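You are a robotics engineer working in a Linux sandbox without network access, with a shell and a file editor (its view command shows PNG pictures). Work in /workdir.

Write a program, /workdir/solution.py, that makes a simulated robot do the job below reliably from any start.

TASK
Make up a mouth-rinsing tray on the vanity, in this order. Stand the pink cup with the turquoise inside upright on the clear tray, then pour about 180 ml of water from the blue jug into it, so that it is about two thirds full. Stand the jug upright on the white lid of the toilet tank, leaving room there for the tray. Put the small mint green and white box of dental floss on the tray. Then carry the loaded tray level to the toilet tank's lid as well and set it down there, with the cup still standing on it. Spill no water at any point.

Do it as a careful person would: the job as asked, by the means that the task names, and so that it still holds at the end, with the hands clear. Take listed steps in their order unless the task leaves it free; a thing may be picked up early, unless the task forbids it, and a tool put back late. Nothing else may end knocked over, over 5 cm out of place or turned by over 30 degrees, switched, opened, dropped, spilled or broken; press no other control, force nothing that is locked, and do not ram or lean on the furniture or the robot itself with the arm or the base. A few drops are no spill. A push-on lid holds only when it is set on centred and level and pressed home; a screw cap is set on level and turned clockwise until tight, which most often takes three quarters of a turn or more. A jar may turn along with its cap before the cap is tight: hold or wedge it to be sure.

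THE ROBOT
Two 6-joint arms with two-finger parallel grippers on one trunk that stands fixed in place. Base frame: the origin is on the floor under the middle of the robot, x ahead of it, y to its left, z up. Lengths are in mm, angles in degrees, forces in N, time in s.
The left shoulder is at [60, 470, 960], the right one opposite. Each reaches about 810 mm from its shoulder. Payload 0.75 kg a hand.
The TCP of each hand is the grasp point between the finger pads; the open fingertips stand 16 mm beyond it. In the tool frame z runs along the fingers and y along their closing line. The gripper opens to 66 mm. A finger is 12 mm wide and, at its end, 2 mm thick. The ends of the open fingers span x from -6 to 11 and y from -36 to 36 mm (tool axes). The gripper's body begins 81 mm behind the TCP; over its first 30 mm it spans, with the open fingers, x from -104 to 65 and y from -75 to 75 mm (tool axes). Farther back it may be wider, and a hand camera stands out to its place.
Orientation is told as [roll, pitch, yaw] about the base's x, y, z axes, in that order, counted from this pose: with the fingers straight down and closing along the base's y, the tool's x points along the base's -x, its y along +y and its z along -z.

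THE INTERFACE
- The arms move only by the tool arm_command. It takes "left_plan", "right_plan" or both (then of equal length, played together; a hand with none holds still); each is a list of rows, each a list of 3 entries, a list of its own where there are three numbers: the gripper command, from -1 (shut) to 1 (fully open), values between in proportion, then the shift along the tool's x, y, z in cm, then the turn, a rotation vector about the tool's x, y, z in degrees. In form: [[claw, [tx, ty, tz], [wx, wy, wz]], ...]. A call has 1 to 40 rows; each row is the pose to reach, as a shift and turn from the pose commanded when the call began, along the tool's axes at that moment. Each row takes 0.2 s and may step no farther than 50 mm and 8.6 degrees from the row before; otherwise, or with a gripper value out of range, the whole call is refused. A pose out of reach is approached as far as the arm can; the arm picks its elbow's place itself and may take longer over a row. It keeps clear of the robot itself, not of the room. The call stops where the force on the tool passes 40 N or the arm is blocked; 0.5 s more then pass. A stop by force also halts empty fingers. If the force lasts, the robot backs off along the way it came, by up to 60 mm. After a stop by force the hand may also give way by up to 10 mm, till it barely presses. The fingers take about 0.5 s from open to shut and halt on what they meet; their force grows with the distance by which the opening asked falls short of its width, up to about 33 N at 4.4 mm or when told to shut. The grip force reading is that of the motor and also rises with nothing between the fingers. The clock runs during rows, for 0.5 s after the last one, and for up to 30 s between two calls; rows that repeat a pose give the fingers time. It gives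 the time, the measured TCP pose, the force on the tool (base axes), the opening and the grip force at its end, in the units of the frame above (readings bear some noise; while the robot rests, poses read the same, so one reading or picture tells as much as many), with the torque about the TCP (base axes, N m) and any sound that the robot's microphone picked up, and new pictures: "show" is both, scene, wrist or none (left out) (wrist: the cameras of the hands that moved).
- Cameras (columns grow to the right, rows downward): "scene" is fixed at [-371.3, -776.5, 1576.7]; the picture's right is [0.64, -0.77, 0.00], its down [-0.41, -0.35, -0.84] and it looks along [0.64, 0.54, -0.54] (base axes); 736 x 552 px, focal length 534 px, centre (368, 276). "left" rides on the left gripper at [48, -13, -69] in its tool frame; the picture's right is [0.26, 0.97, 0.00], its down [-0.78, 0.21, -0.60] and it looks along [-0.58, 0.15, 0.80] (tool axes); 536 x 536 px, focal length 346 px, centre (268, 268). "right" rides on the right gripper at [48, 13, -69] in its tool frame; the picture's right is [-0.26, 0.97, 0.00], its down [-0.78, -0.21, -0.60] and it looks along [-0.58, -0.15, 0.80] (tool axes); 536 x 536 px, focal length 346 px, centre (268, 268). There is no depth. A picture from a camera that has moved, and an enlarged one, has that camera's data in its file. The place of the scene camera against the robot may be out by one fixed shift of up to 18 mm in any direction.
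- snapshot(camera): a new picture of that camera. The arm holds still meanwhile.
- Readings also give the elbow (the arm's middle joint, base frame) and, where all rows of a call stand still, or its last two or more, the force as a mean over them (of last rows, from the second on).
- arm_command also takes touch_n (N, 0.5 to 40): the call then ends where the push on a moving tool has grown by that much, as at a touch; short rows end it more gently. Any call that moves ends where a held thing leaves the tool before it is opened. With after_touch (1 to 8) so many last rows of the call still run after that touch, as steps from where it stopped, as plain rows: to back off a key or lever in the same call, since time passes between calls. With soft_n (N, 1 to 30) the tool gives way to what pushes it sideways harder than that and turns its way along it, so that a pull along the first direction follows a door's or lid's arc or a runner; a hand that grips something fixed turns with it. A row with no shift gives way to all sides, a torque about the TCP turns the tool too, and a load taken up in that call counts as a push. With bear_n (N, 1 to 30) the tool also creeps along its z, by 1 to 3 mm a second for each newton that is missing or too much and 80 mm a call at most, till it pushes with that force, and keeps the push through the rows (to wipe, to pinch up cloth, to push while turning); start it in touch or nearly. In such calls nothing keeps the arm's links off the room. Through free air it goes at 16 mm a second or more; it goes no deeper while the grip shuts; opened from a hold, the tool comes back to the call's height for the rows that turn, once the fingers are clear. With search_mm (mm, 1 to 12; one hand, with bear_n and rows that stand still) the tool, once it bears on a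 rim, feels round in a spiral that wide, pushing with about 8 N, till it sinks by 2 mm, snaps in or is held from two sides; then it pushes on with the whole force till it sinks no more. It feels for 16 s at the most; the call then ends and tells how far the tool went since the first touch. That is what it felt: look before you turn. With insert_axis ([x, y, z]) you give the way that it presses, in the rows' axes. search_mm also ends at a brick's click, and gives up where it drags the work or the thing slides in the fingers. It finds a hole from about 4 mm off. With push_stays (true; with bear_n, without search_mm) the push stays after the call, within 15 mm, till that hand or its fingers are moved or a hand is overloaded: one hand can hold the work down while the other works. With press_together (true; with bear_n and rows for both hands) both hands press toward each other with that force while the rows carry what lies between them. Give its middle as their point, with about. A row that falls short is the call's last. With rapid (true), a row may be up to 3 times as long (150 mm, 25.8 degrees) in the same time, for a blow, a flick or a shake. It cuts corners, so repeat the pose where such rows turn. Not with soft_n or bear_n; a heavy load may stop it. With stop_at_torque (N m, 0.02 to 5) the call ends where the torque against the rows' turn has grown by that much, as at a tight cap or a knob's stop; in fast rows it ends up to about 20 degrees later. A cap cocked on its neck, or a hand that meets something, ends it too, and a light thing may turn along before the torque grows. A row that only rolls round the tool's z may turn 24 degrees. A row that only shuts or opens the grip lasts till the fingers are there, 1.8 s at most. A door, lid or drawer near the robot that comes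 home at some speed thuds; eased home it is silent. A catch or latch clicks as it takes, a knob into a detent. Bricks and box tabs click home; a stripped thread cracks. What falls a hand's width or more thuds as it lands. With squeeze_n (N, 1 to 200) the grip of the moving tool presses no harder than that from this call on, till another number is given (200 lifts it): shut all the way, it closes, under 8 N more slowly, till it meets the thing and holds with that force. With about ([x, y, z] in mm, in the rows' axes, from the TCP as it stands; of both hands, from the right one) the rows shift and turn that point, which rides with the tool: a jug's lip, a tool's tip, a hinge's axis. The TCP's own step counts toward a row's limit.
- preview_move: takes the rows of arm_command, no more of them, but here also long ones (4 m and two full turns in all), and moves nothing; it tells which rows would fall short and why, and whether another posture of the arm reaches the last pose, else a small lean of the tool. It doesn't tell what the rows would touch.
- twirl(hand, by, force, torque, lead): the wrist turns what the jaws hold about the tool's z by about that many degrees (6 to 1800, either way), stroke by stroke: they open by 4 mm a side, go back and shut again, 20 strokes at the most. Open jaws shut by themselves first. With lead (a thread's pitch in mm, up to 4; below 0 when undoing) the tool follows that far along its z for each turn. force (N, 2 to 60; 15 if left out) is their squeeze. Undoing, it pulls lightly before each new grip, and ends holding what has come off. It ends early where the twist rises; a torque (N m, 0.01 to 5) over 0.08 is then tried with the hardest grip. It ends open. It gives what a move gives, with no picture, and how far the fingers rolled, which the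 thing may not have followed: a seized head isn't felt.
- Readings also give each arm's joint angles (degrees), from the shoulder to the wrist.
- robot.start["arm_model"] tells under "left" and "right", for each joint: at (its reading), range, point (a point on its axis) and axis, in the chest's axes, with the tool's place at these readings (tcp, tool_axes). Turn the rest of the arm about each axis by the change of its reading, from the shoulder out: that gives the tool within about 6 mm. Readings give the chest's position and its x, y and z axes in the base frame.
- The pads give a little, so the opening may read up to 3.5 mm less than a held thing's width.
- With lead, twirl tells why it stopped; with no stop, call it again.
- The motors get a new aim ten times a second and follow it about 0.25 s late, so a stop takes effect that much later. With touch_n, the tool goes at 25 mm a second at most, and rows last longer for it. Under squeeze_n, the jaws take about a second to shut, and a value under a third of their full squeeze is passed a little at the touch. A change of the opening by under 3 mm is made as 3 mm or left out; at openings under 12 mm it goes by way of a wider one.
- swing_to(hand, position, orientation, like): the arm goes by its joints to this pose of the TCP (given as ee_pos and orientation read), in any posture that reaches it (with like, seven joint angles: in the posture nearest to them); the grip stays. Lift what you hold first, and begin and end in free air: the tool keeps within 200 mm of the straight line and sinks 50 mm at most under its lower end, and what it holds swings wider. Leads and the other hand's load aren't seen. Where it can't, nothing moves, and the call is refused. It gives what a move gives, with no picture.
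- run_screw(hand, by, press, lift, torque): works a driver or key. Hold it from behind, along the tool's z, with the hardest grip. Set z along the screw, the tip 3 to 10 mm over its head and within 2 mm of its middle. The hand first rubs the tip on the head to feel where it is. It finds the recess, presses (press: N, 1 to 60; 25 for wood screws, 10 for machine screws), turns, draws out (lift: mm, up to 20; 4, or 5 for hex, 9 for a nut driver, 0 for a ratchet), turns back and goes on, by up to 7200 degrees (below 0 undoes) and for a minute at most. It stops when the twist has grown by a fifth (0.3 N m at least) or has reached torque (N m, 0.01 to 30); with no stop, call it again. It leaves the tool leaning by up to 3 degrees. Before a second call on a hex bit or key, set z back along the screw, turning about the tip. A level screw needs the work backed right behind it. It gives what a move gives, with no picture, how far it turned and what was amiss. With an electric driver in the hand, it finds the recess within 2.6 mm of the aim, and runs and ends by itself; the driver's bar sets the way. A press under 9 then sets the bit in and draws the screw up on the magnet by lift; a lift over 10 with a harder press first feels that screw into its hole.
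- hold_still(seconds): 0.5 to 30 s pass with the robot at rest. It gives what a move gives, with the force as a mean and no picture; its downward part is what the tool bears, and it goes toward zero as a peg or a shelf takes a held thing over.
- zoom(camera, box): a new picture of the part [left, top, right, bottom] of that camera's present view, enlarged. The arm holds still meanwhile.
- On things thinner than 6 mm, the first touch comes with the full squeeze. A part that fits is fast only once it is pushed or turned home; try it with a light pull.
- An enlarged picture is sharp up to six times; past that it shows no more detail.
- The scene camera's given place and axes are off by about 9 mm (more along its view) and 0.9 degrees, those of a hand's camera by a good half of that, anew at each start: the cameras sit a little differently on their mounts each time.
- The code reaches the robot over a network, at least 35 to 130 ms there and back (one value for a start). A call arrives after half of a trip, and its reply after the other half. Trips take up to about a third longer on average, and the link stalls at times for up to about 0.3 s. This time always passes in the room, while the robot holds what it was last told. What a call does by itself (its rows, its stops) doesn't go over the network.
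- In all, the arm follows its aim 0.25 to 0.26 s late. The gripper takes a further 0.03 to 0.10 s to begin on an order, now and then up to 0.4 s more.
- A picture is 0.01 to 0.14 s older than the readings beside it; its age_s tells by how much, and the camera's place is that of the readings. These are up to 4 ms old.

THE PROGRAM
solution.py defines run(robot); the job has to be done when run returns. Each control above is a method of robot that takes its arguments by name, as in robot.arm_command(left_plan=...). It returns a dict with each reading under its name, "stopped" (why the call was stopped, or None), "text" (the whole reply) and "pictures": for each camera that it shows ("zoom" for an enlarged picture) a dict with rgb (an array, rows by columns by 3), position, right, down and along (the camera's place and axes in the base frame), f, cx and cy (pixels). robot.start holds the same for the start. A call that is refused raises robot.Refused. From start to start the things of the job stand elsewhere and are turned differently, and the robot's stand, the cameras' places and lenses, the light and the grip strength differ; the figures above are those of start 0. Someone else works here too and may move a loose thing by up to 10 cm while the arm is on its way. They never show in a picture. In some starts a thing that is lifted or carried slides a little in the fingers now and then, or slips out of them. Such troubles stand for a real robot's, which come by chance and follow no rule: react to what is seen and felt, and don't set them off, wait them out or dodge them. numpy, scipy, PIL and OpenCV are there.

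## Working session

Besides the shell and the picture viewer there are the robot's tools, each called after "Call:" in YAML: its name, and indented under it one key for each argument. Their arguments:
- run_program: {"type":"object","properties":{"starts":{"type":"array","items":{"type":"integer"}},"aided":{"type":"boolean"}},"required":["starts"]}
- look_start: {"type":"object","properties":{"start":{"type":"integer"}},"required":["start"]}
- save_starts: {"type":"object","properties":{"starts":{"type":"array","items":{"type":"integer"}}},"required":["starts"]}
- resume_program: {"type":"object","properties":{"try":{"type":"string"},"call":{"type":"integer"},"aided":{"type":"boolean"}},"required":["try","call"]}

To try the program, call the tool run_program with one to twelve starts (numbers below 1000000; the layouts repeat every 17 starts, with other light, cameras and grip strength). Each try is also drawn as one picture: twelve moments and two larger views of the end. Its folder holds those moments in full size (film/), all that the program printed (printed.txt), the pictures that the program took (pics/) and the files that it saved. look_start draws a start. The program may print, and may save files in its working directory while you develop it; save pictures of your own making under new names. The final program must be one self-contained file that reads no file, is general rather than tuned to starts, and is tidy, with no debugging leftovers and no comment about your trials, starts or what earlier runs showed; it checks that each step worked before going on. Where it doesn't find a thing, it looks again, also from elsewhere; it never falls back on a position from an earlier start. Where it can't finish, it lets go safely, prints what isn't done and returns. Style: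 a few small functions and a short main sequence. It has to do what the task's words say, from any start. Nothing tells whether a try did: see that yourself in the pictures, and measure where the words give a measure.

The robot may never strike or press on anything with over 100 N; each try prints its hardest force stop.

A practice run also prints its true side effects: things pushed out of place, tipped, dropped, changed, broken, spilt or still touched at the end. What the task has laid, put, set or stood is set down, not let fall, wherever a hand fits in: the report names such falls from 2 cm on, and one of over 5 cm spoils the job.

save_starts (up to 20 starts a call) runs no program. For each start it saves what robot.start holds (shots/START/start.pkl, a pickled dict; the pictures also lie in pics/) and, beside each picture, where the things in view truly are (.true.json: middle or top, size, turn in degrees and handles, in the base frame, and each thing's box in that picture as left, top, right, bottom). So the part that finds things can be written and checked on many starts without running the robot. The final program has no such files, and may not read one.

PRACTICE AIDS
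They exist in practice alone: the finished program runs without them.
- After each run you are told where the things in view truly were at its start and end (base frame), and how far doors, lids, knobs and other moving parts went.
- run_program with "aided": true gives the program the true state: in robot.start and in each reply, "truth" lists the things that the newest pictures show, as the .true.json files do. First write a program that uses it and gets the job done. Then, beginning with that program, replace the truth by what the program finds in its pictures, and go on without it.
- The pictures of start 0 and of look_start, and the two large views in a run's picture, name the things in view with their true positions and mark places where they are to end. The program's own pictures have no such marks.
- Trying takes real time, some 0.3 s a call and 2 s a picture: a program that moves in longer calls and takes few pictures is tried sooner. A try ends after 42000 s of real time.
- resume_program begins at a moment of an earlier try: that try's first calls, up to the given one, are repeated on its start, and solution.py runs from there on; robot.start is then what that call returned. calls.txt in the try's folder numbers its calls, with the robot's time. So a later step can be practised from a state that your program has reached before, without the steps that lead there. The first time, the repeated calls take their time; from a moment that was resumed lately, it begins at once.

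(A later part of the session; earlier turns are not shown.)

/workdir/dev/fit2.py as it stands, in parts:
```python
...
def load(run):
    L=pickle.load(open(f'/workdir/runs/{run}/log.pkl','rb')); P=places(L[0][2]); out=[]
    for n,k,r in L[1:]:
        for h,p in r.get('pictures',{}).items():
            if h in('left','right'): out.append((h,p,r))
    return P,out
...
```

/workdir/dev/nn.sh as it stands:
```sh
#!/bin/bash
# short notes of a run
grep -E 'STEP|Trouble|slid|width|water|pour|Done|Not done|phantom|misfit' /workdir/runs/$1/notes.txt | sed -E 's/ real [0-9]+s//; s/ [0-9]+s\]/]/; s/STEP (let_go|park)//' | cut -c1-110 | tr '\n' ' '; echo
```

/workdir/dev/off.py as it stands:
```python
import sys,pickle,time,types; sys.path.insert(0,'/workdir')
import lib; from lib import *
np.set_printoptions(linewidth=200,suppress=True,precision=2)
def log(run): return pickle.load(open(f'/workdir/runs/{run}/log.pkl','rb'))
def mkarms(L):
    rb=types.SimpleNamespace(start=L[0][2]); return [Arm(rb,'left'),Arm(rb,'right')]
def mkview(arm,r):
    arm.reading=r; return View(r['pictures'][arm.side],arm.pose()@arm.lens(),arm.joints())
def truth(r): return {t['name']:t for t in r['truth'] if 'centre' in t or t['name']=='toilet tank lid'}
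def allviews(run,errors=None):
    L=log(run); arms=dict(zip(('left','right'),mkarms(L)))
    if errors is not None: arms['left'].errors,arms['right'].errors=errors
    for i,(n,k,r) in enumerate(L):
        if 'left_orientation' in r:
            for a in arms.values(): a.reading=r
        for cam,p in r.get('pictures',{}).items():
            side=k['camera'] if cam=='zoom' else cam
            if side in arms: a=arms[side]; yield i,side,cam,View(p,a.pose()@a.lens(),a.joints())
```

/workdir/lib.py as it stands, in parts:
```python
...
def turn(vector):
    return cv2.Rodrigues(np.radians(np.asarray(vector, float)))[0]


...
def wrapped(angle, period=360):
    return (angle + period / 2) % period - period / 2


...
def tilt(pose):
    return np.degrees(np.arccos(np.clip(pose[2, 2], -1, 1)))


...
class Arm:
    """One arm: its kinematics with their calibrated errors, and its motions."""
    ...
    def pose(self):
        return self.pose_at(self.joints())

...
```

Call:
run_program:
  starts: [29,34,35,37,38,40,43,44]
  aided: true

```text
start 29: the program ran to its end; ended at 820 s after 273 calls; force stops 0; side effects: none; picture: runs/027_start29/film.png
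truly, at the start (base frame, mm): rinsing cup middle [310.0, 140.0, 825.0], turned -90.0 degrees; clear tray top [333.0, 20.0, 783.0], turned -180.0 degrees; bath jug middle [550.0, 30.0, 843.0], turned 180.0 degrees; toilet tank lid top [726.0, -443.0, 720.0], turned -90.0 degrees; dental floss box middle [300.0, 325.0, 798.0], turned -62.0 degrees; clear tray middle [333.0, 20.0, 794.0], turned -180.0 degrees; floss box lid middle [300.0, 325.0, 822.0], turned to -0.0 degrees (shut 0.0, open 140.0)
truly, at the end (base frame, mm): rinsing cup middle [706.0, -426.0, 769.0], turned -164.0 degrees; clear tray top [702.0, -392.0, 723.0], turned 91.0 degrees; bath jug middle [683.0, -593.0, 782.0], turned 157.0 degrees; toilet tank lid top [726.0, -443.0, 720.0], turned -90.0 degrees; dental floss box middle [699.0, -331.0, 742.0], turned 1.0 degrees; clear tray middle [702.0, -392.0, 734.0], turned 91.0 degrees
truly, parts that move: floss box lid turns from 0 (shut) to 140 (open) degrees: -0 at the start, -0 to -0 on the way, -0 at the end; soap dispenser pump slides from 0 (shut) to 14 (open) mm: -0 at the start, -0 to -0 on the way, -0 at the end; basin cold tap turns from 0 (shut) to 80 (open) degrees: 0 at the start, 0 to 0 on the way, 0 at the end; body mist can button slides from 0 (shut) to 3 (open) mm: -0 at the start, -0 to -0 on the way, -0 at the end; pop-up drain rod slides from 0 (shut) to 30 (open) mm: -0 at the start, -0 to -0 on the way, -0 at the end; basin stopper slides from 0 (shut) to 10 (open) mm: 0 at the start, 0 to 0 on the way, 0 at the end; flush lever turns from 0 (shut) to 35 (open) degrees: -0 at the start, -0 to -0 on the way, -0 at the end; right tip-out tray turns from 0 (shut) to 42 (open) degrees: -0 at the start, -0 to -0 on the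 way, -0 at the end
[273 820s] Done, with 174 ml in the cup.

start 34: the program ran to its end; ended at 632 s after 221 calls; force stops 0; side effects: none; picture: runs/027_start34/film.png
truly, at the start (base frame, mm): rinsing cup middle [307.0, 90.0, 825.0], turned 170.0 degrees; clear tray top [330.0, -20.0, 783.0], turned 0.0 degrees; bath jug middle [512.0, -25.0, 843.0], turned -99.0 degrees; toilet tank lid top [676.0, -493.0, 720.0], turned -90.0 degrees; dental floss box middle [232.0, 314.0, 798.0], turned 46.0 degrees; clear tray middle [330.0, -20.0, 794.0], turned 0.0 degrees; argan oil bottle cap middle [666.0, -108.0, 941.0], turned -90.0 degrees; floss box lid middle [232.0, 314.0, 822.0], turned to -0.0 degrees (shut 0.0, open 140.0); aloe gel bottle cap middle [702.0, -119.0, 967.0], turned -90.0 degrees; tea tree oil bottle cap middle [670.0, -64.0, 924.0], turned -90.0 degrees; argan oil bottle middle [666.0, -108.0, 872.0], turned -90.0 degrees; nail remover bottle cap middle [656.0, -19.0, 906.0], turned -90.0 degrees; micellar water bottle cap middle [735.0, -94.0, 975.0], turned -90.0 degrees; serum bottle cap middle [687.0, -22.0, 947.0], turned -90.0 degrees; aloe gel bottle middle [702.0, -119.0, 880.0], turned -90.0 degrees; tea tree oil bottle middle [670.0, -64.0, 856.0], turned -90.0 degrees
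truly, at the end (base frame, mm): rinsing cup middle [655.0, -486.0, 769.0], turned 113.0 degrees; clear tray top [651.0, -450.0, 723.0], turned -91.0 degrees; bath jug middle [645.0, -660.0, 782.0], turned -171.0 degrees; toilet tank lid top [676.0, -493.0, 720.0], turned -90.0 degrees; dental floss box middle [650.0, -389.0, 742.0], turned 177.0 degrees; clear tray middle [651.0, -450.0, 734.0], turned -91.0 degrees
truly, parts that move: floss box lid turns from 0 (shut) to 140 (open) degrees: -0 at the start, -0 to -0 on the way, -0 at the end; body mist can button slides from 0 (shut) to 3 (open) mm: -0 at the start, -0 to -0 on the way, -0 at the end; soap dispenser pump slides from 0 (shut) to 14 (open) mm: -0 at the start, -0 to -0 on the way, -0 at the end; basin cold tap turns from 0 (shut) to 80 (open) degrees: 0 at the start, 0 to 0 on the way, 0 at the end; pop-up drain rod slides from 0 (shut) to 30 (open) mm: -0 at the start, -0 to -0 on the way, -0 at the end; basin stopper slides from 0 (shut) to 10 (open) mm: 0 at the start, 0 to 0 on the way, 0 at the end; basin hot tap turns from 0 (shut) to 80 (open) degrees: 0 at the start, 0 to 0 on the way, 0 at the end; flush lever turns from 0 (shut) to 35 (open) degrees: -0 at the start, -0 to -0 on the way, -0 at the end
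[221 632s] Done, with 170 ml in the cup.

start 35: the program ran to its end; ended at 662 s after 226 calls; force stops 0; side effects: none; picture: runs/027_start35/film.png
truly, at the start (base frame, mm): rinsing cup middle [313.0, 99.0, 825.0], turned -13.0 degrees; clear tray top [330.0, -20.0, 783.0], turned 0.0 degrees; bath jug middle [500.0, -20.0, 843.0], turned 180.0 degrees; dental floss box middle [252.0, 318.0, 798.0], turned 123.0 degrees; clear tray middle [330.0, -20.0, 794.0], turned 0.0 degrees; floss box lid middle [252.0, 318.0, 822.0], turned to -0.0 degrees (shut 0.0, open 140.0); argan oil bottle cap middle [666.0, -108.0, 941.0], turned -90.0 degrees; tea tree oil bottle cap middle [670.0, -64.0, 924.0], turned -90.0 degrees; nail remover bottle cap middle [656.0, -19.0, 906.0], turned -90.0 degrees; aloe gel bottle cap middle [702.0, -119.0, 967.0], turned -90.0 degrees; serum bottle cap middle [687.0, -21.0, 947.0], turned -90.0 degrees; argan oil bottle middle [666.0, -108.0, 872.0], turned -90.0 degrees; face wash tube middle [663.0, 42.0, 869.0], turned -98.0 degrees; body mist can cap middle [726.0, 55.0, 1011.0], turned -110.0 degrees; nail remover bottle middle [656.0, -19.0, 847.0], turned -90.0 degrees; body mist can button middle [726.0, 55.0, 1011.0], slid to -0.0 (shut 0.0, open 3.0)
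truly, at the end (base frame, mm): rinsing cup middle [655.0, -482.0, 769.0], turned -82.0 degrees; clear tray top [652.0, -444.0, 723.0], turned -90.0 degrees; bath jug middle [644.0, -640.0, 782.0], turned 86.0 degrees; toilet tank lid top [676.0, -493.0, 720.0], turned -90.0 degrees; dental floss box middle [649.0, -382.0, 742.0], turned 0.0 degrees; clear tray middle [652.0, -444.0, 734.0], turned -90.0 degrees
truly, parts that move: floss box lid turns from 0 (shut) to 140 (open) degrees: -0 at the start, -0 to -0 on the way, -0 at the end; body mist can button slides from 0 (shut) to 3 (open) mm: -0 at the start, -0 to -0 on the way, -0 at the end; basin cold tap turns from 0 (shut) to 80 (open) degrees: 0 at the start, 0 to 0 on the way, 0 at the end; soap dispenser pump slides from 0 (shut) to 14 (open) mm: -0 at the start, -0 to -0 on the way, -0 at the end; basin stopper slides from 0 (shut) to 10 (open) mm: 0 at the start, 0 to 0 on the way, 0 at the end; basin hot tap turns from 0 (shut) to 80 (open) degrees: 0 at the start, 0 to 0 on the way, 0 at the end; flush lever turns from 0 (shut) to 35 (open) degrees: -0 at the start, -0 to -0 on the way, -0 at the end
[226 662s] Done, with 183 ml in the cup.

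start 37: the program ran to its end; ended at 685 s after 233 calls; force stops 0; side effects: none; picture: runs/027_start37/film.png
truly, at the start (base frame, mm): rinsing cup middle [271.0, 178.0, 825.0], turned -5.0 degrees; clear tray top [296.0, -46.0, 783.0], turned -179.0 degrees; bath jug middle [500.0, -20.0, 843.0], turned 180.0 degrees; toilet tank lid top [676.0, -493.0, 720.0], turned -90.0 degrees; dental floss box middle [353.0, 105.0, 798.0], turned -122.0 degrees; clear tray middle [296.0, -46.0, 794.0], turned -179.0 degrees; floss box lid middle [353.0, 105.0, 822.0], turned to -0.0 degrees (shut 0.0, open 140.0); argan oil bottle cap middle [666.0, -108.0, 941.0], turned -90.0 degrees; aloe gel bottle cap middle [702.0, -119.0, 967.0], turned -90.0 degrees; tea tree oil bottle cap middle [670.0, -64.0, 924.0], turned -90.0 degrees; argan oil bottle middle [666.0, -108.0, 872.0], turned -90.0 degrees; nail remover bottle cap middle [656.0, -19.0, 906.0], turned -90.0 degrees; serum bottle cap middle [687.0, -21.0, 947.0], turned -90.0 degrees; micellar water bottle cap middle [735.0, -94.0, 975.0], turned -90.0 degrees; aloe gel bottle middle [702.0, -119.0, 880.0], turned -90.0 degrees; tea tree oil bottle middle [670.0, -64.0, 856.0], turned -90.0 degrees
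truly, at the end (base frame, mm): rinsing cup middle [656.0, -477.0, 769.0], turned 24.0 degrees; clear tray top [651.0, -444.0, 723.0], turned 90.0 degrees; bath jug middle [642.0, -637.0, 782.0], turned 121.0 degrees; toilet tank lid top [676.0, -493.0, 720.0], turned -90.0 degrees; dental floss box middle [650.0, -382.0, 742.0], turned 0.0 degrees; clear tray middle [651.0, -444.0, 734.0], turned 90.0 degrees
truly, parts that move: floss box lid turns from 0 (shut) to 140 (open) degrees: -0 at the start, -0 to -0 on the way, -0 at the end; body mist can button slides from 0 (shut) to 3 (open) mm: -0 at the start, -0 to -0 on the way, -0 at the end; basin cold tap turns from 0 (shut) to 80 (open) degrees: 0 at the start, 0 to 0 on the way, 0 at the end; basin stopper slides from 0 (shut) to 10 (open) mm: 0 at the start, 0 to 0 on the way, 0 at the end; soap dispenser pump slides from 0 (shut) to 14 (open) mm: -0 at the start, -0 to -0 on the way, -0 at the end; pop-up drain rod slides from 0 (shut) to 30 (open) mm: -0 at the start, -0 to -0 on the way, -0 at the end; basin hot tap turns from 0 (shut) to 80 (open) degrees: 0 at the start, 0 to 0 on the way, 0 at the end; outlet test button slides from 0 (shut) to 2 (open) mm: -0 at the start, -0 to -0 on the way, -0 at the end
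[233 685s] Done, with 172 ml in the cup.

start 38: the program ran to its end; ended at 695 s after 244 calls; force stops 0; side effects: none; picture: runs/027_start38/film.png
truly, at the start (base frame, mm): rinsing cup middle [268.0, 137.0, 825.0], turned -96.0 degrees; clear tray top [330.0, 30.0, 783.0], turned 0.0 degrees; bath jug middle [518.0, 27.0, 843.0], turned 86.0 degrees; toilet tank lid top [676.0, -443.0, 720.0], turned -90.0 degrees; dental floss box middle [312.0, 218.0, 798.0], turned -98.0 degrees; clear tray middle [330.0, 30.0, 794.0], turned 0.0 degrees; floss box lid middle [312.0, 218.0, 822.0], turned to -0.0 degrees (shut 0.0, open 140.0); argan oil bottle cap middle [666.0, -58.0, 941.0], turned -90.0 degrees; aloe gel bottle cap middle [702.0, -69.0, 967.0], turned -90.0 degrees; tea tree oil bottle cap middle [670.0, -14.0, 924.0], turned -90.0 degrees; nail remover bottle cap middle [656.0, 31.0, 906.0], turned -90.0 degrees; argan oil bottle middle [666.0, -58.0, 872.0], turned -90.0 degrees; serum bottle cap middle [687.0, 29.0, 947.0], turned -90.0 degrees; aloe gel bottle middle [702.0, -69.0, 880.0], turned -90.0 degrees; micellar water bottle cap middle [735.0, -44.0, 975.0], turned -90.0 degrees; face wash tube middle [663.0, 92.0, 869.0], turned -98.0 degrees
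truly, at the end (base frame, mm): rinsing cup middle [657.0, -437.0, 769.0], turned 132.0 degrees; clear tray top [653.0, -393.0, 723.0], turned -90.0 degrees; bath jug middle [661.0, -577.0, 782.0], turned 80.0 degrees; toilet tank lid top [676.0, -443.0, 720.0], turned -90.0 degrees; dental floss box middle [649.0, -331.0, 742.0], turned 2.0 degrees; clear tray middle [653.0, -393.0, 734.0], turned -90.0 degrees
truly, parts that move: floss box lid turns from 0 (shut) to 140 (open) degrees: -0 at the start, -0 to -0 on the way, -0 at the end; body mist can button slides from 0 (shut) to 3 (open) mm: -0 at the start, -0 to -0 on the way, -0 at the end; basin cold tap turns from 0 (shut) to 80 (open) degrees: 0 at the start, 0 to 0 on the way, 0 at the end; soap dispenser pump slides from 0 (shut) to 14 (open) mm: -0 at the start, -0 to -0 on the way, -0 at the end; pop-up drain rod slides from 0 (shut) to 30 (open) mm: -0 at the start, -0 to -0 on the way, -0 at the end; basin hot tap turns from 0 (shut) to 80 (open) degrees: 0 at the start, 0 to 0 on the way, 0 at the end; flush lever turns from 0 (shut) to 35 (open) degrees: -0 at the start, -0 to -0 on the way, -0 at the end; basin stopper slides from 0 (shut) to 10 (open) mm: 0 at the start, 0 to 0 on the way, 0 at the end
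[244 695s] Done, with 171 ml in the cup.

start 40: the program ran to its end; ended at 691 s after 230 calls; force stops 0; side effects: none; picture: runs/027_start40/film.png
truly, at the start (base frame, mm): rinsing cup middle [260.0, 90.0, 825.0], turned -90.0 degrees; clear tray top [330.0, -20.0, 783.0], turned 0.0 degrees; bath jug middle [500.0, -20.0, 843.0], turned 180.0 degrees; toilet tank lid top [676.0, -493.0, 720.0], turned -90.0 degrees; dental floss box middle [228.0, 254.0, 798.0], turned 58.0 degrees; clear tray middle [330.0, -20.0, 794.0], turned 0.0 degrees; floss box lid middle [228.0, 254.0, 822.0], turned to -0.0 degrees (shut 0.0, open 140.0); argan oil bottle cap middle [666.0, -108.0, 941.0], turned -90.0 degrees; aloe gel bottle cap middle [702.0, -119.0, 967.0], turned -90.0 degrees; tea tree oil bottle cap middle [670.0, -64.0, 924.0], turned -90.0 degrees; argan oil bottle middle [666.0, -108.0, 872.0], turned -90.0 degrees; nail remover bottle cap middle [656.0, -19.0, 906.0], turned -90.0 degrees; serum bottle cap middle [687.0, -21.0, 947.0], turned -90.0 degrees; micellar water bottle cap middle [735.0, -94.0, 975.0], turned -90.0 degrees; aloe gel bottle middle [702.0, -119.0, 880.0], turned -90.0 degrees; tea tree oil bottle middle [670.0, -64.0, 856.0], turned -90.0 degrees
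truly, at the end (base frame, mm): rinsing cup middle [650.0, -476.0, 769.0], turned -139.0 degrees; clear tray top [647.0, -444.0, 723.0], turned -90.0 degrees; bath jug middle [658.0, -635.0, 782.0], turned 114.0 degrees; toilet tank lid top [676.0, -493.0, 720.0], turned -90.0 degrees; dental floss box middle [646.0, -381.0, 742.0], turned 0.0 degrees; clear tray middle [647.0, -444.0, 734.0], turned -90.0 degrees; lotion bottle cap middle [343.0, 654.0, 965.0], turned 125.0 degrees; hair oil bottle cap middle [388.0, 669.0, 963.0], turned -90.0 degrees; toothbrush middle [264.0, 637.0, 874.0], turned -166.0 degrees; deodorant stick cap middle [293.0, 692.0, 939.0], turned -40.0 degrees; mouthwash bottle cap middle [475.0, 645.0, 957.0], turned -70.0 degrees; lotion bottle middle [343.0, 654.0, 877.0], turned 125.0 degrees; deodorant stick cap middle [329.0, 717.0, 945.0], turned -28.0 degrees; eye wash bottle middle [405.0, 636.0, 875.0], turned -90.0 degrees; hairbrush middle [427.0, 689.0, 884.0], turned -101.0 degrees; hair oil bottle middle [388.0, 669.0, 881.0], turned -90.0 degrees
truly, parts that move: floss box lid turns from 0 (shut) to 140 (open) degrees: -0 at the start, -0 to -0 on the way, -0 at the end; basin cold tap turns from 0 (shut) to 80 (open) degrees: 0 at the start, 0 to 0 on the way, 0 at the end; basin stopper slides from 0 (shut) to 10 (open) mm: 0 at the start, 0 to 0 on the way, 0 at the end; soap dispenser pump slides from 0 (shut) to 14 (open) mm: -0 at the start, -0 to -0 on the way, -0 at the end; pop-up drain rod slides from 0 (shut) to 30 (open) mm: -0 at the start, -0 to -0 on the way, -0 at the end; basin hot tap turns from 0 (shut) to 80 (open) degrees: 0 at the start, 0 to 0 on the way, 0 at the end; body mist can button slides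 from 0 (shut) to 3 (open) mm: -0 at the start, -0 to -0 on the way, -0 at the end; right tip-out tray turns from 0 (shut) to 42 (open) degrees: -0 at the start, -0 to -0 on the way, -0 at the end
[230 691s] Done, with 181 ml in the cup.

start 43: the program ran to its end; ended at 684 s after 230 calls; force stops 0; side effects: none; picture: runs/027_start43/film.png
truly, at the start (base frame, mm): rinsing cup middle [312.0, 106.0, 825.0], turned 44.0 degrees; clear tray top [330.0, -20.0, 783.0], turned 0.0 degrees; bath jug middle [500.0, -20.0, 843.0], turned 180.0 degrees; toilet tank lid top [676.0, -493.0, 720.0], turned -90.0 degrees; dental floss box middle [233.0, 206.0, 798.0], turned -14.0 degrees; clear tray middle [330.0, -20.0, 794.0], turned 0.0 degrees; floss box lid middle [233.0, 206.0, 822.0], turned to -0.0 degrees (shut 0.0, open 140.0); argan oil bottle cap middle [666.0, -108.0, 941.0], turned -90.0 degrees; nail remover bottle cap middle [656.0, -19.0, 906.0], turned -90.0 degrees; tea tree oil bottle cap middle [670.0, -64.0, 924.0], turned -90.0 degrees; aloe gel bottle cap middle [702.0, -119.0, 967.0], turned -90.0 degrees; serum bottle cap middle [687.0, -21.0, 947.0], turned -90.0 degrees; body mist can cap middle [726.0, 55.0, 1011.0], turned -110.0 degrees; face wash tube middle [663.0, 42.0, 869.0], turned -98.0 degrees; body mist can button middle [726.0, 55.0, 1011.0], slid to -0.0 (shut 0.0, open 3.0)
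truly, at the end (base frame, mm): rinsing cup middle [661.0, -484.0, 769.0], turned -24.0 degrees; clear tray top [654.0, -450.0, 723.0], turned -90.0 degrees; bath jug middle [648.0, -642.0, 782.0], turned 107.0 degrees; toilet tank lid top [676.0, -493.0, 720.0], turned -90.0 degrees; dental floss box middle [650.0, -388.0, 742.0], turned 180.0 degrees; clear tray middle [654.0, -450.0, 734.0], turned -90.0 degrees
truly, parts that move: floss box lid turns from 0 (shut) to 140 (open) degrees: -0 at the start, -0 to -0 on the way, -0 at the end; body mist can button slides from 0 (shut) to 3 (open) mm: -0 at the start, -0 to -0 on the way, -0 at the end; basin cold tap turns from 0 (shut) to 80 (open) degrees: 0 at the start, 0 to 0 on the way, 0 at the end; soap dispenser pump slides from 0 (shut) to 14 (open) mm: -0 at the start, -0 to -0 on the way, -0 at the end; pop-up drain rod slides from 0 (shut) to 30 (open) mm: -0 at the start, -0 to -0 on the way, -0 at the end; basin stopper slides from 0 (shut) to 10 (open) mm: 0 at the start, 0 to 0 on the way, 0 at the end; basin hot tap turns from 0 (shut) to 80 (open) degrees: 0 at the start, 0 to 0 on the way, 0 at the end; flush lever turns from 0 (shut) to 35 (open) degrees: -0 at the start, -0 to -0 on the way, -0 at the end
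[230 684s] Done, with 185 ml in the cup.

start 44: the program crashed; ended at 637 s after 230 calls; force stops 0; side effects: none; picture: runs/027_start44/film.png
truly, at the start (base frame, mm): rinsing cup middle [293.0, 114.0, 825.0], turned -97.0 degrees; clear tray top [333.0, -51.0, 783.0], turned -1.0 degrees; bath jug middle [518.0, -24.0, 843.0], turned 97.0 degrees; toilet tank lid top [676.0, -493.0, 720.0], turned -90.0 degrees; dental floss box middle [253.0, 254.0, 798.0], turned -14.0 degrees; clear tray middle [333.0, -51.0, 794.0], turned -1.0 degrees; floss box lid middle [253.0, 254.0, 822.0], turned to -0.0 degrees (shut 0.0, open 140.0); argan oil bottle cap middle [666.0, -108.0, 941.0], turned -90.0 degrees; aloe gel bottle cap middle [702.0, -119.0, 967.0], turned -90.0 degrees; tea tree oil bottle cap middle [670.0, -64.0, 924.0], turned -90.0 degrees; argan oil bottle middle [666.0, -108.0, 872.0], turned -90.0 degrees; nail remover bottle cap middle [656.0, -19.0, 906.0], turned -90.0 degrees; micellar water bottle cap middle [735.0, -94.0, 975.0], turned -90.0 degrees; serum bottle cap middle [687.0, -22.0, 947.0], turned -90.0 degrees; aloe gel bottle middle [702.0, -119.0, 880.0], turned -90.0 degrees; tea tree oil bottle middle [670.0, -64.0, 856.0], turned -90.0 degrees
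truly, at the end (base frame, mm): rinsing cup middle [374.0, -26.0, 829.0], turned -46.0 degrees; clear tray top [336.0, -42.0, 783.0], turned -3.0 degrees; bath jug middle [657.0, -634.0, 782.0], turned 49.0 degrees; toilet tank lid top [676.0, -493.0, 720.0], turned -90.0 degrees; dental floss box middle [272.0, -25.0, 802.0], turned 70.0 degrees; clear tray middle [336.0, -42.0, 794.0], turned -3.0 degrees; floss box lid middle [272.0, -25.0, 826.0], turned to -0.0 degrees (shut 0.0, open 140.0); nail remover bottle cap middle [656.0, -19.0, 906.0], turned -90.0 degrees; flush lever middle [566.0, -311.0, 640.0], turned to -0.0 degrees (shut 0.0, open 35.0); serum bottle cap middle [687.0, -22.0, 947.0], turned -90.0 degrees; face wash tube middle [663.0, 42.0, 869.0], turned -98.0 degrees; argan oil bottle middle [666.0, -108.0, 872.0], turned -90.0 degrees; body mist can cap middle [726.0, 55.0, 1011.0], turned -110.0 degrees; body mist can button middle [726.0, 55.0, 1011.0], slid to -0.0 (shut 0.0, open 3.0); nail remover bottle middle [656.0, -19.0, 847.0], turned -90.0 degrees; tea tree oil bottle middle [670.0, -64.0, 856.0], turned -90.0 degrees
truly, parts that move: floss box lid turns from 0 (shut) to 140 (open) degrees: -0 at the start, -0 to -0 on the way, -0 at the end; body mist can button slides from 0 (shut) to 3 (open) mm: -0 at the start, -0 to -0 on the way, -0 at the end; basin cold tap turns from 0 (shut) to 80 (open) degrees: 0 at the start, 0 to 0 on the way, 0 at the end; soap dispenser pump slides from 0 (shut) to 14 (open) mm: -0 at the start, -0 to -0 on the way, -0 at the end; pop-up drain rod slides from 0 (shut) to 30 (open) mm: -0 at the start, -0 to -0 on the way, -0 at the end; basin hot tap turns from 0 (shut) to 80 (open) degrees: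 0 at the start, 0 to 0 on the way, 0 at the end; flush lever turns from 0 (shut) to 35 (open) degrees: -0 at the start, -0 to -0 on the way, -0 at the end; basin stopper slides from 0 (shut) to 10 (open) mm: 0 at the start, 0 to 0 on the way, 0 at the end
STOP stopped in row 12 (right hand): the held thing left the tool; the commanded pose is now the measured one
[200 598s] Trouble: the right arm was stopped: stopped in row 12 (right hand): the held thing left the tool; the commanded pose is now the measured one
[215 617s] Trouble: nothing to stand the tray on
[230 637s] Trouble: nothing to stand the tray on
Traceback (most recent call last):
  File "solution.py", line 3, in run
    def run(robot): wrap.main(robot,limit=3)
                    ~~~~~~~~~^^^^^^^^^^^^^^^
  File "/workdir/dev/wrap.py", line 45, in main
    try: lib.run(rb)
         ~~~~~~~^^^^
  File "/workdir/runs/027_start44/lib.py", line 1451, in run
    in_order = attempt(robot, undone(room)[0][0] if in_order else recover, room)
  File "/workdir/dev/wrap.py", line 37, in tried
    if fails[0]>=limit: raise SystemError('dev limit')
                        ^^^^^^^^^^^^^^^^^^^^^^^^^^^^^^
SystemError: dev limit
```

```bash
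cd /workdir; for r in runs/027_*; do dev/nn.sh $(basename $r) | sed -E 's/\[[0-9]+\] //g; s/STEP //g; s/np.float64//g' | cut -c1-700; done; grep -n -A70 'STEP carry_tray' runs/027_start44/notes.txt | cut -c1-150
```

```text
get_bearings misfit 2.132931222166824 look_around stand_cup width 2.1 fill_cup width 7.2 fill_cup width 6.3 slid -3.9 slid 1.0 slid 2.4 slid 1.5 slid 1.7 slid 1.8 pour {'cup': 0.0, 'jug': (355.25239539602296)} 52.5751281752695 70.84109898112862 water 174.1340814877697 stow_jug slid 0.4 add_floss width 17.1 carry_tray width 2.1 slid -7.1 slid -4.4     Done, with 174 ml in the cup. 
get_bearings misfit 1.8093530744631043 look_around stand_cup width 3.7 fill_cup width 4.5 slid 0.0 slid 0.7 slid 1.4 slid 0.8 slid 0.6 slid 0.5 pour {'cup': 0.0, 'jug': (360.582404682983)} 52.238191627500484 70.43786261122929 water 169.850492904681 stow_jug slid 0.4 add_floss width 17.3 carry_tray width 2.1 slid -7.2 slid -4.3     Done, with 170 ml in the cup. 
get_bearings misfit 1.5587386016446416 look_around stand_cup width 3.5 fill_cup width 4.7 slid 1.2 slid 3.0 slid 3.3 slid 3.5 slid 3.1 slid 3.4 pour {'cup': 0.0, 'jug': (357.0273804002233)} 52.463098071717916 70.70632969311895 water 182.82261731522317 stow_jug slid 2.5 add_floss width 17.2 carry_tray width 2.3 slid -8.7 slid -5.8     Done, with 183 ml in the cup. 
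get_bearings misfit 1.7839497211483335 look_around stand_cup width 3.4 fill_cup width 5.0 slid -1.2 slid -1.5 slid -3.3 slid -3.3 slid -3.3 slid -3.1 pour {'cup': 0.0, 'jug': (357.0273804002233)} 52.463098071717916 70.70632969311895 water 172.4158099545185 stow_jug slid -0.7 add_floss width 17.3 carry_tray width 2.2 slid -6.6 slid -4.4     Done, with 172 ml in the cup. 
get_bearings misfit 2.0108040172409796 look_around stand_cup width 2.0 fill_cup width 6.4 slid -2.9 slid 0.5 slid -0.2 slid -0.2 slid 0.1 slid 0.2 pour {'cup': 0.0, 'jug': (355.25239539602296)} 52.5751281752695 70.84109898112862 water 127.64889207764884 fill_cup slid 1.1 slid 2.3 slid 2.6 slid 2.5 slid 2.3 pour {'cup': (127.64889207764884), 'jug': (227.60350331837412)} 60.847534766443914 7 water 170.70398858200332 stow_jug slid 1.1 add_floss width 17.1 carry_tray width 2.2 slid -7.0 slid -4.9     Done, with 171 ml in the cup. 
get_bearings misfit 1.8164143996747886 look_around stand_cup width 2.4 fill_cup width 4.4 slid 0.0 slid 2.6 slid 2.5 slid 2.4 slid 2.4 slid 2.0 pour {'cup': 0.0, 'jug': (355.25239539602296)} 52.5751281752695 70.84109898112862 water 181.0719125139387 stow_jug slid 1.9 add_floss width 17.2 carry_tray width 2.0 slid -9.2 slid -5.3     Done, with 181 ml in the cup. 
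get_bearings misfit 2.0654621744404813 look_around stand_cup width 3.5 fill_cup width 4.1 slid 0.8 slid 4.5 slid 4.5 slid 4.0 slid 3.7 slid 3.8 pour {'cup': 0.0, 'jug': (357.0273804002233)} 52.463098071717916 70.70632969311895 water 184.57984526298492 stow_jug slid 3.4 add_floss width 17.3 carry_tray width 2.2 slid -8.5 slid -5.4     Done, with 185 ml in the cup. 
get_bearings misfit 1.9580684934436245 look_around stand_cup width 3.6 fill_cup width 3.1 slid -0.7 slid -0.4 slid 0.8 slid -0.1 slid 0.1 slid -0.3 pour {'cup': 0.0, 'jug': (357.0273804002233)} 52.463098071717916 70.70632969311895 water 181.94645028153946 stow_jug slid -0.6 add_floss width 17.4 carry_tray width 2.2 slid 8.3 Trouble: the right arm was stopped: stopped in row 12 (right hand): the held thing left the tool; the co recover Trouble: nothing to stand the tray on recover Trouble: nothing to stand the tray on 
71:[178 536s] STEP carry_tray real 2798s
72-[184 560s] note cup [369.3 -49.3 780. ] 40 err [-0.7 -0.3 -4. ] yaw -81 tilt 0
73-[189 573s] tray score 0.2567036863695727
74-[189 573s] tray score 0.2832775602070087
75-[189 573s] note tray [332.2 -52.8 780. ] 0 err [-0.8 -1.8  0. ] yaw 1 tilt 0
76-[191 579s] approach tray 14.106044260566364 [-0.2  0.1  0. ]
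77-[196 587s] width 2.2
78-[199 594s] refit cup [1.  1.  1.  0.9 0.5] tilt 11.9 was 0.6 [  2.2   5.2 -20.8] w 2.2
79-[199 594s] slid 8.3
80-[200 598s] Trouble: the right arm was stopped: stopped in row 12 (right hand): the held thing left the tool; the commanded pose is now the measured
81-[200 598s] STEP recover real 3083s
82-[204 605s] lower -6 [ 0.6  0.4 -0.3]
83-[205 606s] lower -2 [0.4 0.6 0.6]
84-[206 607s] lower 2 [0.3 0.5 0.6]
85-[207 608s] lower 6 [0.2 0.8 0.5]
86-[208 609s] lower 10 [-0.3  0.7 -0.6]
87-[209 610s] lower 14 [-0.1  0.9 -0.2]
88-[210 612s] lower 18 [-0.   1.   0.2]
89-[211 613s] lower 22 [-0.8  1.1 -0.2]
90-[212 614s] lower 26 [-0.3  0.5  0.3]
91-[213 615s] lower 30 [ 0.3 -0.8 -0.9]
92-[214 616s] lower 34 [ 0.2 -1.  -0. ]
93-[215 617s] lower 38 [-0.2 -1.   0.1]
94-[215 617s] Trouble: nothing to stand the tray on
95-[215 617s] STEP recover real 3151s
96-[219 624s] lower -6 [ 0.4  1.1 -0.2]
97-[220 625s] lower -2 [0.2 1.1 0.3]
98-[221 626s] lower 2 [-0.6  0.9 -0.7]
99-[222 627s] lower 6 [-0.2  0.5 -1.3]
100-[223 628s] lower 10 [-0.3  0.6 -0.9]
101-[224 630s] lower 14 [-0.3  0.5 -1. ]
102-[225 631s] lower 18 [ 0.4 -0.5 -1.7]
103-[226 632s] lower 22 [ 0.2 -0.2 -0.5]
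104-[227 633s] lower 26 [ 0.3 -0.1 -0.1]
105-[228 634s] lower 30 [ 0.  -0.  -0.4]
106-[229 636s] lower 34 [-0.2  0.1 -0.5]
107-[230 637s] lower 38 [-0.3 -0.  -0.6]
108-[230 637s] Trouble: nothing to stand the tray on
109-[230 637s] Traceback (most recent call last):
110-  File "/workdir/dev/wrap.py", line 45, in main
111-    try: lib.run(rb)
112-         ~~~~~~~^^^^
113-  File "/workdir/runs/027_start44/lib.py", line 1451, in run
114-    in_order = attempt(robot, undone(room)[0][0] if in_order else recover, room)
115-  File "/workdir/dev/wrap.py", line 37, in tried
116-    if fails[0]>=limit: raise SystemError('dev limit')
117-                        ^^^^^^^^^^^^^^^^^^^^^^^^^^^^^^
118-SystemError: dev limit
119-
```

View /workdir/runs/027_start44/film.png

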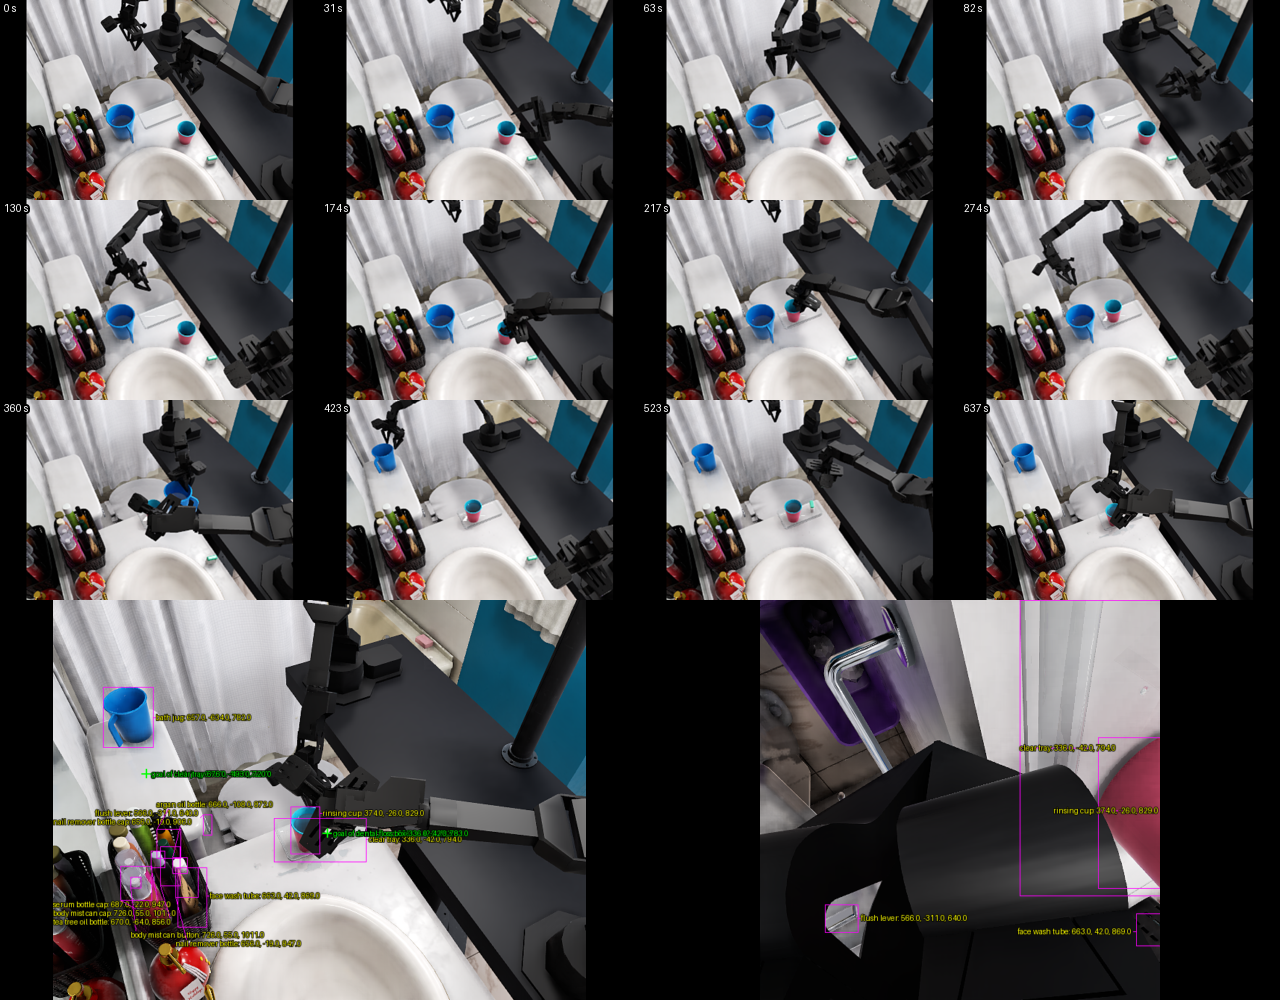

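```bash
cd /workdir && cat dev/t_show.py; cat dev/rec.py | head -40; python3 - <<'P'
import pickle,numpy as np
for run,a,b in (('027_start44',190,205),('018_start22',176,186),('027_start43',190,202)):
    L=pickle.load(open(f'runs/{run}/log.pkl','rb'))
    L=L['log'] if isinstance(L,dict) else L
    print(run)
    for i in range(a,b):
        n,k,r=L[i]
        if n!='arm_command' or 'right_plan' not in k: continue
        t=[(t['name'][:7],t['centre'],t.get('tilt')) for t in r.get('truth',[]) if t['name'] in('clear tray','rinsing cup') and 'centre' in t]
        print(i+1,len(k['right_plan']),r['right_ee_pos'],r['right_width'],r['right_grip_force'],r['right_ft_force'],(r['stopped'] or '')[:40],t)
P
```

```text
from off import *
# usage: cols scale run:call ...
ims=[]; cols,sc=int(sys.argv[1]),float(sys.argv[2]); cache={}
for s in sys.argv[3:]:
    run,cs=s.split(':'); L=cache.setdefault(run,None) or log(run); cache={run:L}
    for c in cs.split(','):
        for p in L[int(c)][2].get('pictures',{}).values():
            im=np.ascontiguousarray(p['rgb'][:536,:536]); cv2.putText(im,f'{run[4:]} {c}',(10,28),0,.8,(255,0,0),2); ims.append(im)
while len(ims)%cols: ims.append(0*ims[0])
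M=np.vstack([np.hstack(ims[k:k+cols]) for k in range(0,len(ims),cols)])
cv2.imwrite('/workdir/pics/m.png',cv2.resize(M[...,::-1],None,fx=sc,fy=sc,interpolation=cv2.INTER_AREA))
import pickle,sys,numpy as np
np.set_printoptions(linewidth=200,suppress=True,precision=1)
class Rec:
    def __init__(s,robot):
        s.r=robot; s.start=robot.start; s.Refused=robot.Refused; s.log=[('start',{},robot.start)]; s.last=robot.start; s.extra={}
    def __getattr__(s,name):
        def f(**k):
            if name=='arm_command' and 'show' not in k: pass
            r=getattr(s.r,name)(**k); s.log.append((name,k,r))
            if r.get('stopped'): print('STOP',r['stopped'])
            if 'clock' in r: s.last=r
            return r
        return f
    def n(s): return len(s.log)-1
    def save(s): pickle.dump(s.log,open('log.pkl','wb')); pickle.dump(s.extra,open('extra.pkl','wb'))
def truth(r): return {t['name']:t for t in r['truth'] if 'centre' in t or t['name']=='toilet tank lid'}
027_start44
191 21 [317.4, -122.2, 878.7] 66.1 0.2 [2.7, 2.3, 7.4]  [('rinsing', [370.0, -49.0, 829.0], 0), ('clear t', [333.0, -51.0, 794.0], 0)]
193 5 [316.7, -122.8, 876.3] 17.9 0.0 [1.8, 2.6, 4.5]  [('rinsing', [370.0, -49.0, 829.0], 0), ('clear t', [333.0, -51.0, 794.0], 0)]
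194 8 [323.8, -117.9, 829.3] 17.9 0.2 [-5.1, -7.8, 4.7]  [('rinsing', [370.0, -49.0, 829.0], 0), ('clear t', [333.0, -51.0, 794.0], 0)]
195 7 [330.3, -114.6, 806.3] 17.9 0.1 [-9.4, -11.1, 4.2]  [('rinsing', [370.0, -49.0, 829.0], 0), ('clear t', [333.0, -51.0, 794.0], 0)]
196 1 [330.4, -112.5, 806.7] 17.9 0.1 [-7.1, -11.2, 4.5]  [('rinsing', [370.0, -49.0, 829.0], 0), ('clear t', [333.0, -51.0, 794.0], 0)]
197 5 [330.4, -111.7, 806.3] 2.2 32.8 [-7.6, -12.0, 5.6]  [('rinsing', [369.0, -48.0, 829.0], 0), ('clear t', [333.0, -50.0, 794.0], 0)]
198 10 [326.4, -111.4, 840.6] 2.2 32.8 [-0.5, 1.9, -12.2]  [('rinsing', [368.0, -37.0, 835.0], 10), ('clear t', [329.0, -51.0, 802.0], 10)]
201 14 [334.9, -116.7, 855.4] 0.0 25.8 [-2.6, -3.7, -0.9] stopped in row 12 (right hand): the held [('rinsing', [374.0, -26.0, 829.0], 0), ('clear t', [336.0, -42.0, 794.0], 0)]
202 5 [329.9, -121.8, 866.4] 0.0 24.8 [10.9, 13.2, -3.7]  [('rinsing', [374.0, -26.0, 829.0], 0), ('clear t', [336.0, -42.0, 794.0], 0)]
203 8 [330.6, -124.7, 842.4] 0.0 25.4 [1.4, 1.7, 6.1]  [('rinsing', [374.0, -26.0, 829.0], 0), ('clear t', [336.0, -42.0, 794.0], 0)]
204 5 [331.1, -125.9, 828.6] 0.0 25.9 [-0.7, -1.1, 5.1]  [('rinsing', [374.0, -26.0, 829.0], 0), ('clear t', [336.0, -42.0, 794.0], 0)]
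205 4 [331.1, -125.0, 821.6] 0.0 25.5 [1.9, 1.0, 6.2]  [('rinsing', [374.0, -26.0, 829.0], 0), ('clear t', [336.0, -42.0, 794.0], 0)]
018_start22
177 5 [308.9, -76.2, 876.6] 17.8 0.0 [3.7, 8.8, -4.1]  [('rinsing', [368.0, -17.0, 829.0], 0), ('clear t', [330.0, -20.0, 794.0], 0)]
178 8 [315.1, -68.8, 834.5] 17.8 0.0 [-6.3, -8.6, 4.4]  [('rinsing', [368.0, -17.0, 829.0], 0), ('clear t', [330.0, -20.0, 794.0], 0)]
179 7 [320.7, -64.7, 807.2] 17.8 0.0 [-6.7, -10.9, 3.8]  [('rinsing', [368.0, -17.0, 829.0], 0), ('clear t', [330.0, -20.0, 794.0], 0)]
180 5 [321.6, -63.7, 807.2] 2.0 33.1 [-3.9, -5.3, 6.4]  [('rinsing', [369.0, -17.0, 830.0], 1), ('clear t', [330.0, -19.0, 795.0], 1)]
181 10 [321.7, -65.0, 837.7] 0.0 25.7 [1.2, 3.3, 0.0] stopped in row 8 (right hand): the held  [('rinsing', [370.0, -10.0, 829.0], 0), ('clear t', [330.0, -18.0, 794.0], 0)]
182 4 [321.3, -64.4, 849.5] 0.0 25.4 [1.2, 0.4, -10.0]  [('rinsing', [370.0, -10.0, 829.0], 0), ('clear t', [330.0, -18.0, 794.0], 0)]
183 5 [320.1, -63.0, 840.3] 0.0 25.9 [2.1, 1.8, 6.0]  [('rinsing', [370.0, -10.0, 829.0], 0), ('clear t', [330.0, -18.0, 794.0], 0)]
184 6 [321.0, -62.6, 826.3] 0.0 25.9 [-0.8, -1.9, 12.5]  [('rinsing', [370.0, -9.0, 829.0], 0), ('clear t', [330.0, -17.0, 794.0], 0)]
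185 4 [322.0, -60.4, 825.7] 0.0 26.0 [-6.8, -11.8, 24.2]  [('rinsing', [372.0, -7.0, 829.0], 0), ('clear t', [331.0, -15.0, 794.0], 0)]
186 1 [322.4, -59.9, 826.3] 0.0 25.7 [3.0, 4.7, -3.3]  [('rinsing', [372.0, -6.0, 829.0], 0), ('clear t', [332.0, -14.0, 794.0], 0)]
027_start43
192 11 [250.0, 23.2, 987.3] 65.9 0.1 [0.3, 1.3, -7.8]  [('rinsing', [364.0, -11.0, 829.0], 0), ('clear t', [330.0, -20.0, 794.0], 0)]
194 40 [275.2, -34.1, 970.5] 65.9 0.0 [7.8, 19.7, 2.0]  [('rinsing', [364.0, -11.0, 829.0], 0), ('clear t', [330.0, -20.0, 794.0], 0)]
195 24 [289.8, -97.4, 985.5] 65.9 0.1 [8.4, 13.9, 1.1]  [('rinsing', [364.0, -11.0, 829.0], 0), ('clear t', [330.0, -20.0, 794.0], 0)]
197 21 [317.2, -80.7, 875.2] 65.9 0.1 [-7.7, -13.8, 0.8]  [('rinsing', [364.0, -11.0, 829.0], 0), ('clear t', [330.0, -20.0, 794.0], 0)]
199 5 [317.5, -80.4, 875.1] 17.8 0.0 [-7.6, -14.4, -0.3]  [('rinsing', [364.0, -11.0, 829.0], 0), ('clear t', [330.0, -20.0, 794.0], 0)]
200 8 [322.6, -72.8, 829.3] 17.8 0.0 [-8.2, -13.7, 3.5]  [('rinsing', [364.0, -11.0, 829.0], 0), ('clear t', [330.0, -20.0, 794.0], 0)]
201 7 [328.7, -67.7, 804.3] 17.8 0.0 [-9.2, -13.4, 4.4]  [('rinsing', [364.0, -11.0, 829.0], 0), ('clear t', [330.0, -20.0, 794.0], 0)]
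202 5 [329.6, -67.4, 804.2] 2.2 33.0 [-8.9, -12.5, 3.3]  [('rinsing', [365.0, -11.0, 830.0], 0), ('clear t', [331.0, -19.0, 794.0], 0)]
```

```bash
cd /workdir && cat dev/off.py | head -20; cat > dev/t_tray.py <<'P'
from off import *
import glob,os,lib
class R: pass
for run in sorted(os.path.basename(f) for f in glob.glob('/workdir/runs/0*')):
    if int(run[:3])<17 or not os.path.exists(f'/workdir/runs/{run}/log.pkl'): continue
    L=log(run)
    try: E=pickle.load(open(f'/workdir/runs/{run}/extra.pkl','rb'))['errors']
    except Exception: continue
    r0=R(); r0.start=L[0][2]; arm=lib.Arm(r0,'right'); arm.errors=E[1]
    T=lambda r,n:next((t for t in r.get('truth',[]) if t['name']==n and 'centre' in t),None)
    prev=None
    for i,(n,k,r) in enumerate(L):
        if n!='arm_command' or 'right_plan' not in k: continue
        if 'squeeze_n' in k and k['right_plan'][0][0]==-1 and prev and 16<prev['right_width']<20:
            s=f"{run} {i} w{r['right_width']} F{r['right_grip_force']}"
            cnt=0
            for j in range(i,len(L)):
                n2,k2,r2=L[j]
                if n2=='arm_command' and 'right_plan' in k2:
                    t=T(r2,'clear tray'); arm.reading=r2; P=arm.pose()
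                    if t and cnt==0: s+=f" rel{(lib.turn(-lib.wrapped(t['yaw'],180)*lib.Z)@(P[:3,3]-t['centre'])).round(0)} pitch{180-lib.tilt(P):.0f}"; z0=P[2,3]
                    elif t: s+=f" | dz{P[2,3]-z0:.0f} tr{t['centre'][2]-794:.0f} t{t['tilt']} w{r2['right_width']}"
                    cnt+=1
                    if cnt>4: break
            print(s)
        prev=r
P
cd dev && python3 t_tray.py
```

```text
import sys,pickle,time,types; sys.path.insert(0,'/workdir')
import lib; from lib import *
np.set_printoptions(linewidth=200,suppress=True,precision=2)
def log(run): return pickle.load(open(f'/workdir/runs/{run}/log.pkl','rb'))
def mkarms(L):
    rb=types.SimpleNamespace(start=L[0][2]); return [Arm(rb,'left'),Arm(rb,'right')]
def mkview(arm,r):
    arm.reading=r; return View(r['pictures'][arm.side],arm.pose()@arm.lens(),arm.joints())
def truth(r): return {t['name']:t for t in r['truth'] if 'centre' in t or t['name']=='toilet tank lid'}
def allviews(run,errors=None):
    L=log(run); arms=dict(zip(('left','right'),mkarms(L)))
    if errors is not None: arms['left'].errors,arms['right'].errors=errors
    for i,(n,k,r) in enumerate(L):
        if 'left_orientation' in r:
            for a in arms.values(): a.reading=r
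        for cam,p in r.get('pictures',{}).items():
            side=k['camera'] if cam=='zoom' else cam
            if side in arms: a=arms[side]; yield i,side,cam,View(p,a.pose()@a.lens(),a.joints())
018_start22 179 w2.0 F33.1 rel[ -7. -53.  11.] pitch15 | dz30 tr0 t0 w0.0 | dz42 tr0 t0 w0.0 | dz33 tr0 t0 w0.0 | dz19 tr0 t0 w0.0
018_start22 225 w2.0 F32.9 rel[  3. -53.  12.] pitch14 | dz31 tr30 t1 w2.0 | dz25 tr25 t1 w2.0 | dz37 tr37 t1 w2.0 | dz22 tr20 t2 w2.0
021_start13 184 w2.1 F31.9 rel[-10. -50.  12.] pitch14 | dz30 tr29 t1 w2.1 | dz28 tr28 t0 w2.1 | dz34 tr33 t0 w2.1 | dz22 tr19 t2 w2.1
021_start7 179 w2.2 F30.0 rel[  4. -52.  13.] pitch14 | dz31 tr31 t1 w2.2 | dz25 tr24 t1 w2.2 | dz37 tr37 t1 w2.2 | dz26 tr22 t6 w2.2
025_start15 136 w2.0 F32.5 rel[ -3. -52.  13.] pitch14 | dz27 tr27 t1 w2.0 | dz23 tr22 t1 w2.0 | dz38 tr39 t1 w2.0 | dz81 tr77 t6 w2.2
026_start25 187 w2.2 F33.2 rel[ -5. -50.  12.] pitch14 | dz33 tr34 t1 w2.2 | dz27 tr26 t0 w2.2 | dz26 tr26 t0 w2.2 | dz30 tr28 t1 w2.2
026_start28 211 w2.3 F33.4 rel[ -4. -51.  12.] pitch14 | dz31 tr31 t1 w2.3 | dz25 tr24 t1 w2.3 | dz28 tr27 t1 w2.3 | dz24 tr21 t2 w2.3
026_start31 213 w2.2 F32.1 rel[ -9. -51.  11.] pitch14 | dz30 tr30 t1 w2.2 | dz26 tr26 t0 w2.2 | dz33 tr33 t0 w2.2 | dz26 tr26 t1 w2.2
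027_start29 241 w2.1 F32.1 rel[  4. -56.  12.] pitch15 | dz33 tr32 t1 w2.1 | dz26 tr26 t0 w2.1 | dz30 tr31 t1 w2.1 | dz74 tr73 t1 w2.1
027_start34 192 w2.1 F32.9 rel[ -6. -49.  12.] pitch14 | dz31 tr31 t0 w2.1 | dz25 tr24 t1 w2.1 | dz34 tr34 t1 w2.1 | dz29 tr25 t2 w2.1
027_start35 196 w2.3 F27.7 rel[-10. -49.  10.] pitch14 | dz35 tr34 t0 w2.3 | dz25 tr24 t0 w2.3 | dz25 tr24 t2 w2.3 | dz33 tr31 t1 w2.3
027_start37 204 w2.2 F31.9 rel[ -6. -49.  12.] pitch14 | dz33 tr33 t0 w2.2 | dz28 tr28 t0 w2.2 | dz33 tr34 t1 w2.2 | dz25 tr23 t2 w2.2
027_start38 215 w2.2 F30.2 rel[  1. -54.  12.] pitch14 | dz31 tr31 t1 w2.2 | dz27 tr26 t1 w2.2 | dz32 tr32 t0 w2.2 | dz26 tr23 t4 w2.2
027_start40 199 w2.0 F33.1 rel[ -8. -50.  11.] pitch18 | dz33 tr32 t1 w2.0 | dz26 tr27 t0 w2.0 | dz31 tr31 t0 w2.0 | dz24 tr23 t2 w2.0
027_start43 201 w2.2 F33.0 rel[  1. -49.  11.] pitch14 | dz30 tr30 t1 w2.2 | dz26 tr26 t0 w2.2 | dz35 tr35 t1 w2.2 | dz23 tr22 t1 w2.2
027_start44 196 w2.2 F32.8 rel[ -7. -52.  12.] pitch14 | dz34 tr8 t10 w2.2 | dz48 tr0 t0 w0.0 | dz59 tr0 t0 w0.0 | dz35 tr0 t0 w0.0
```

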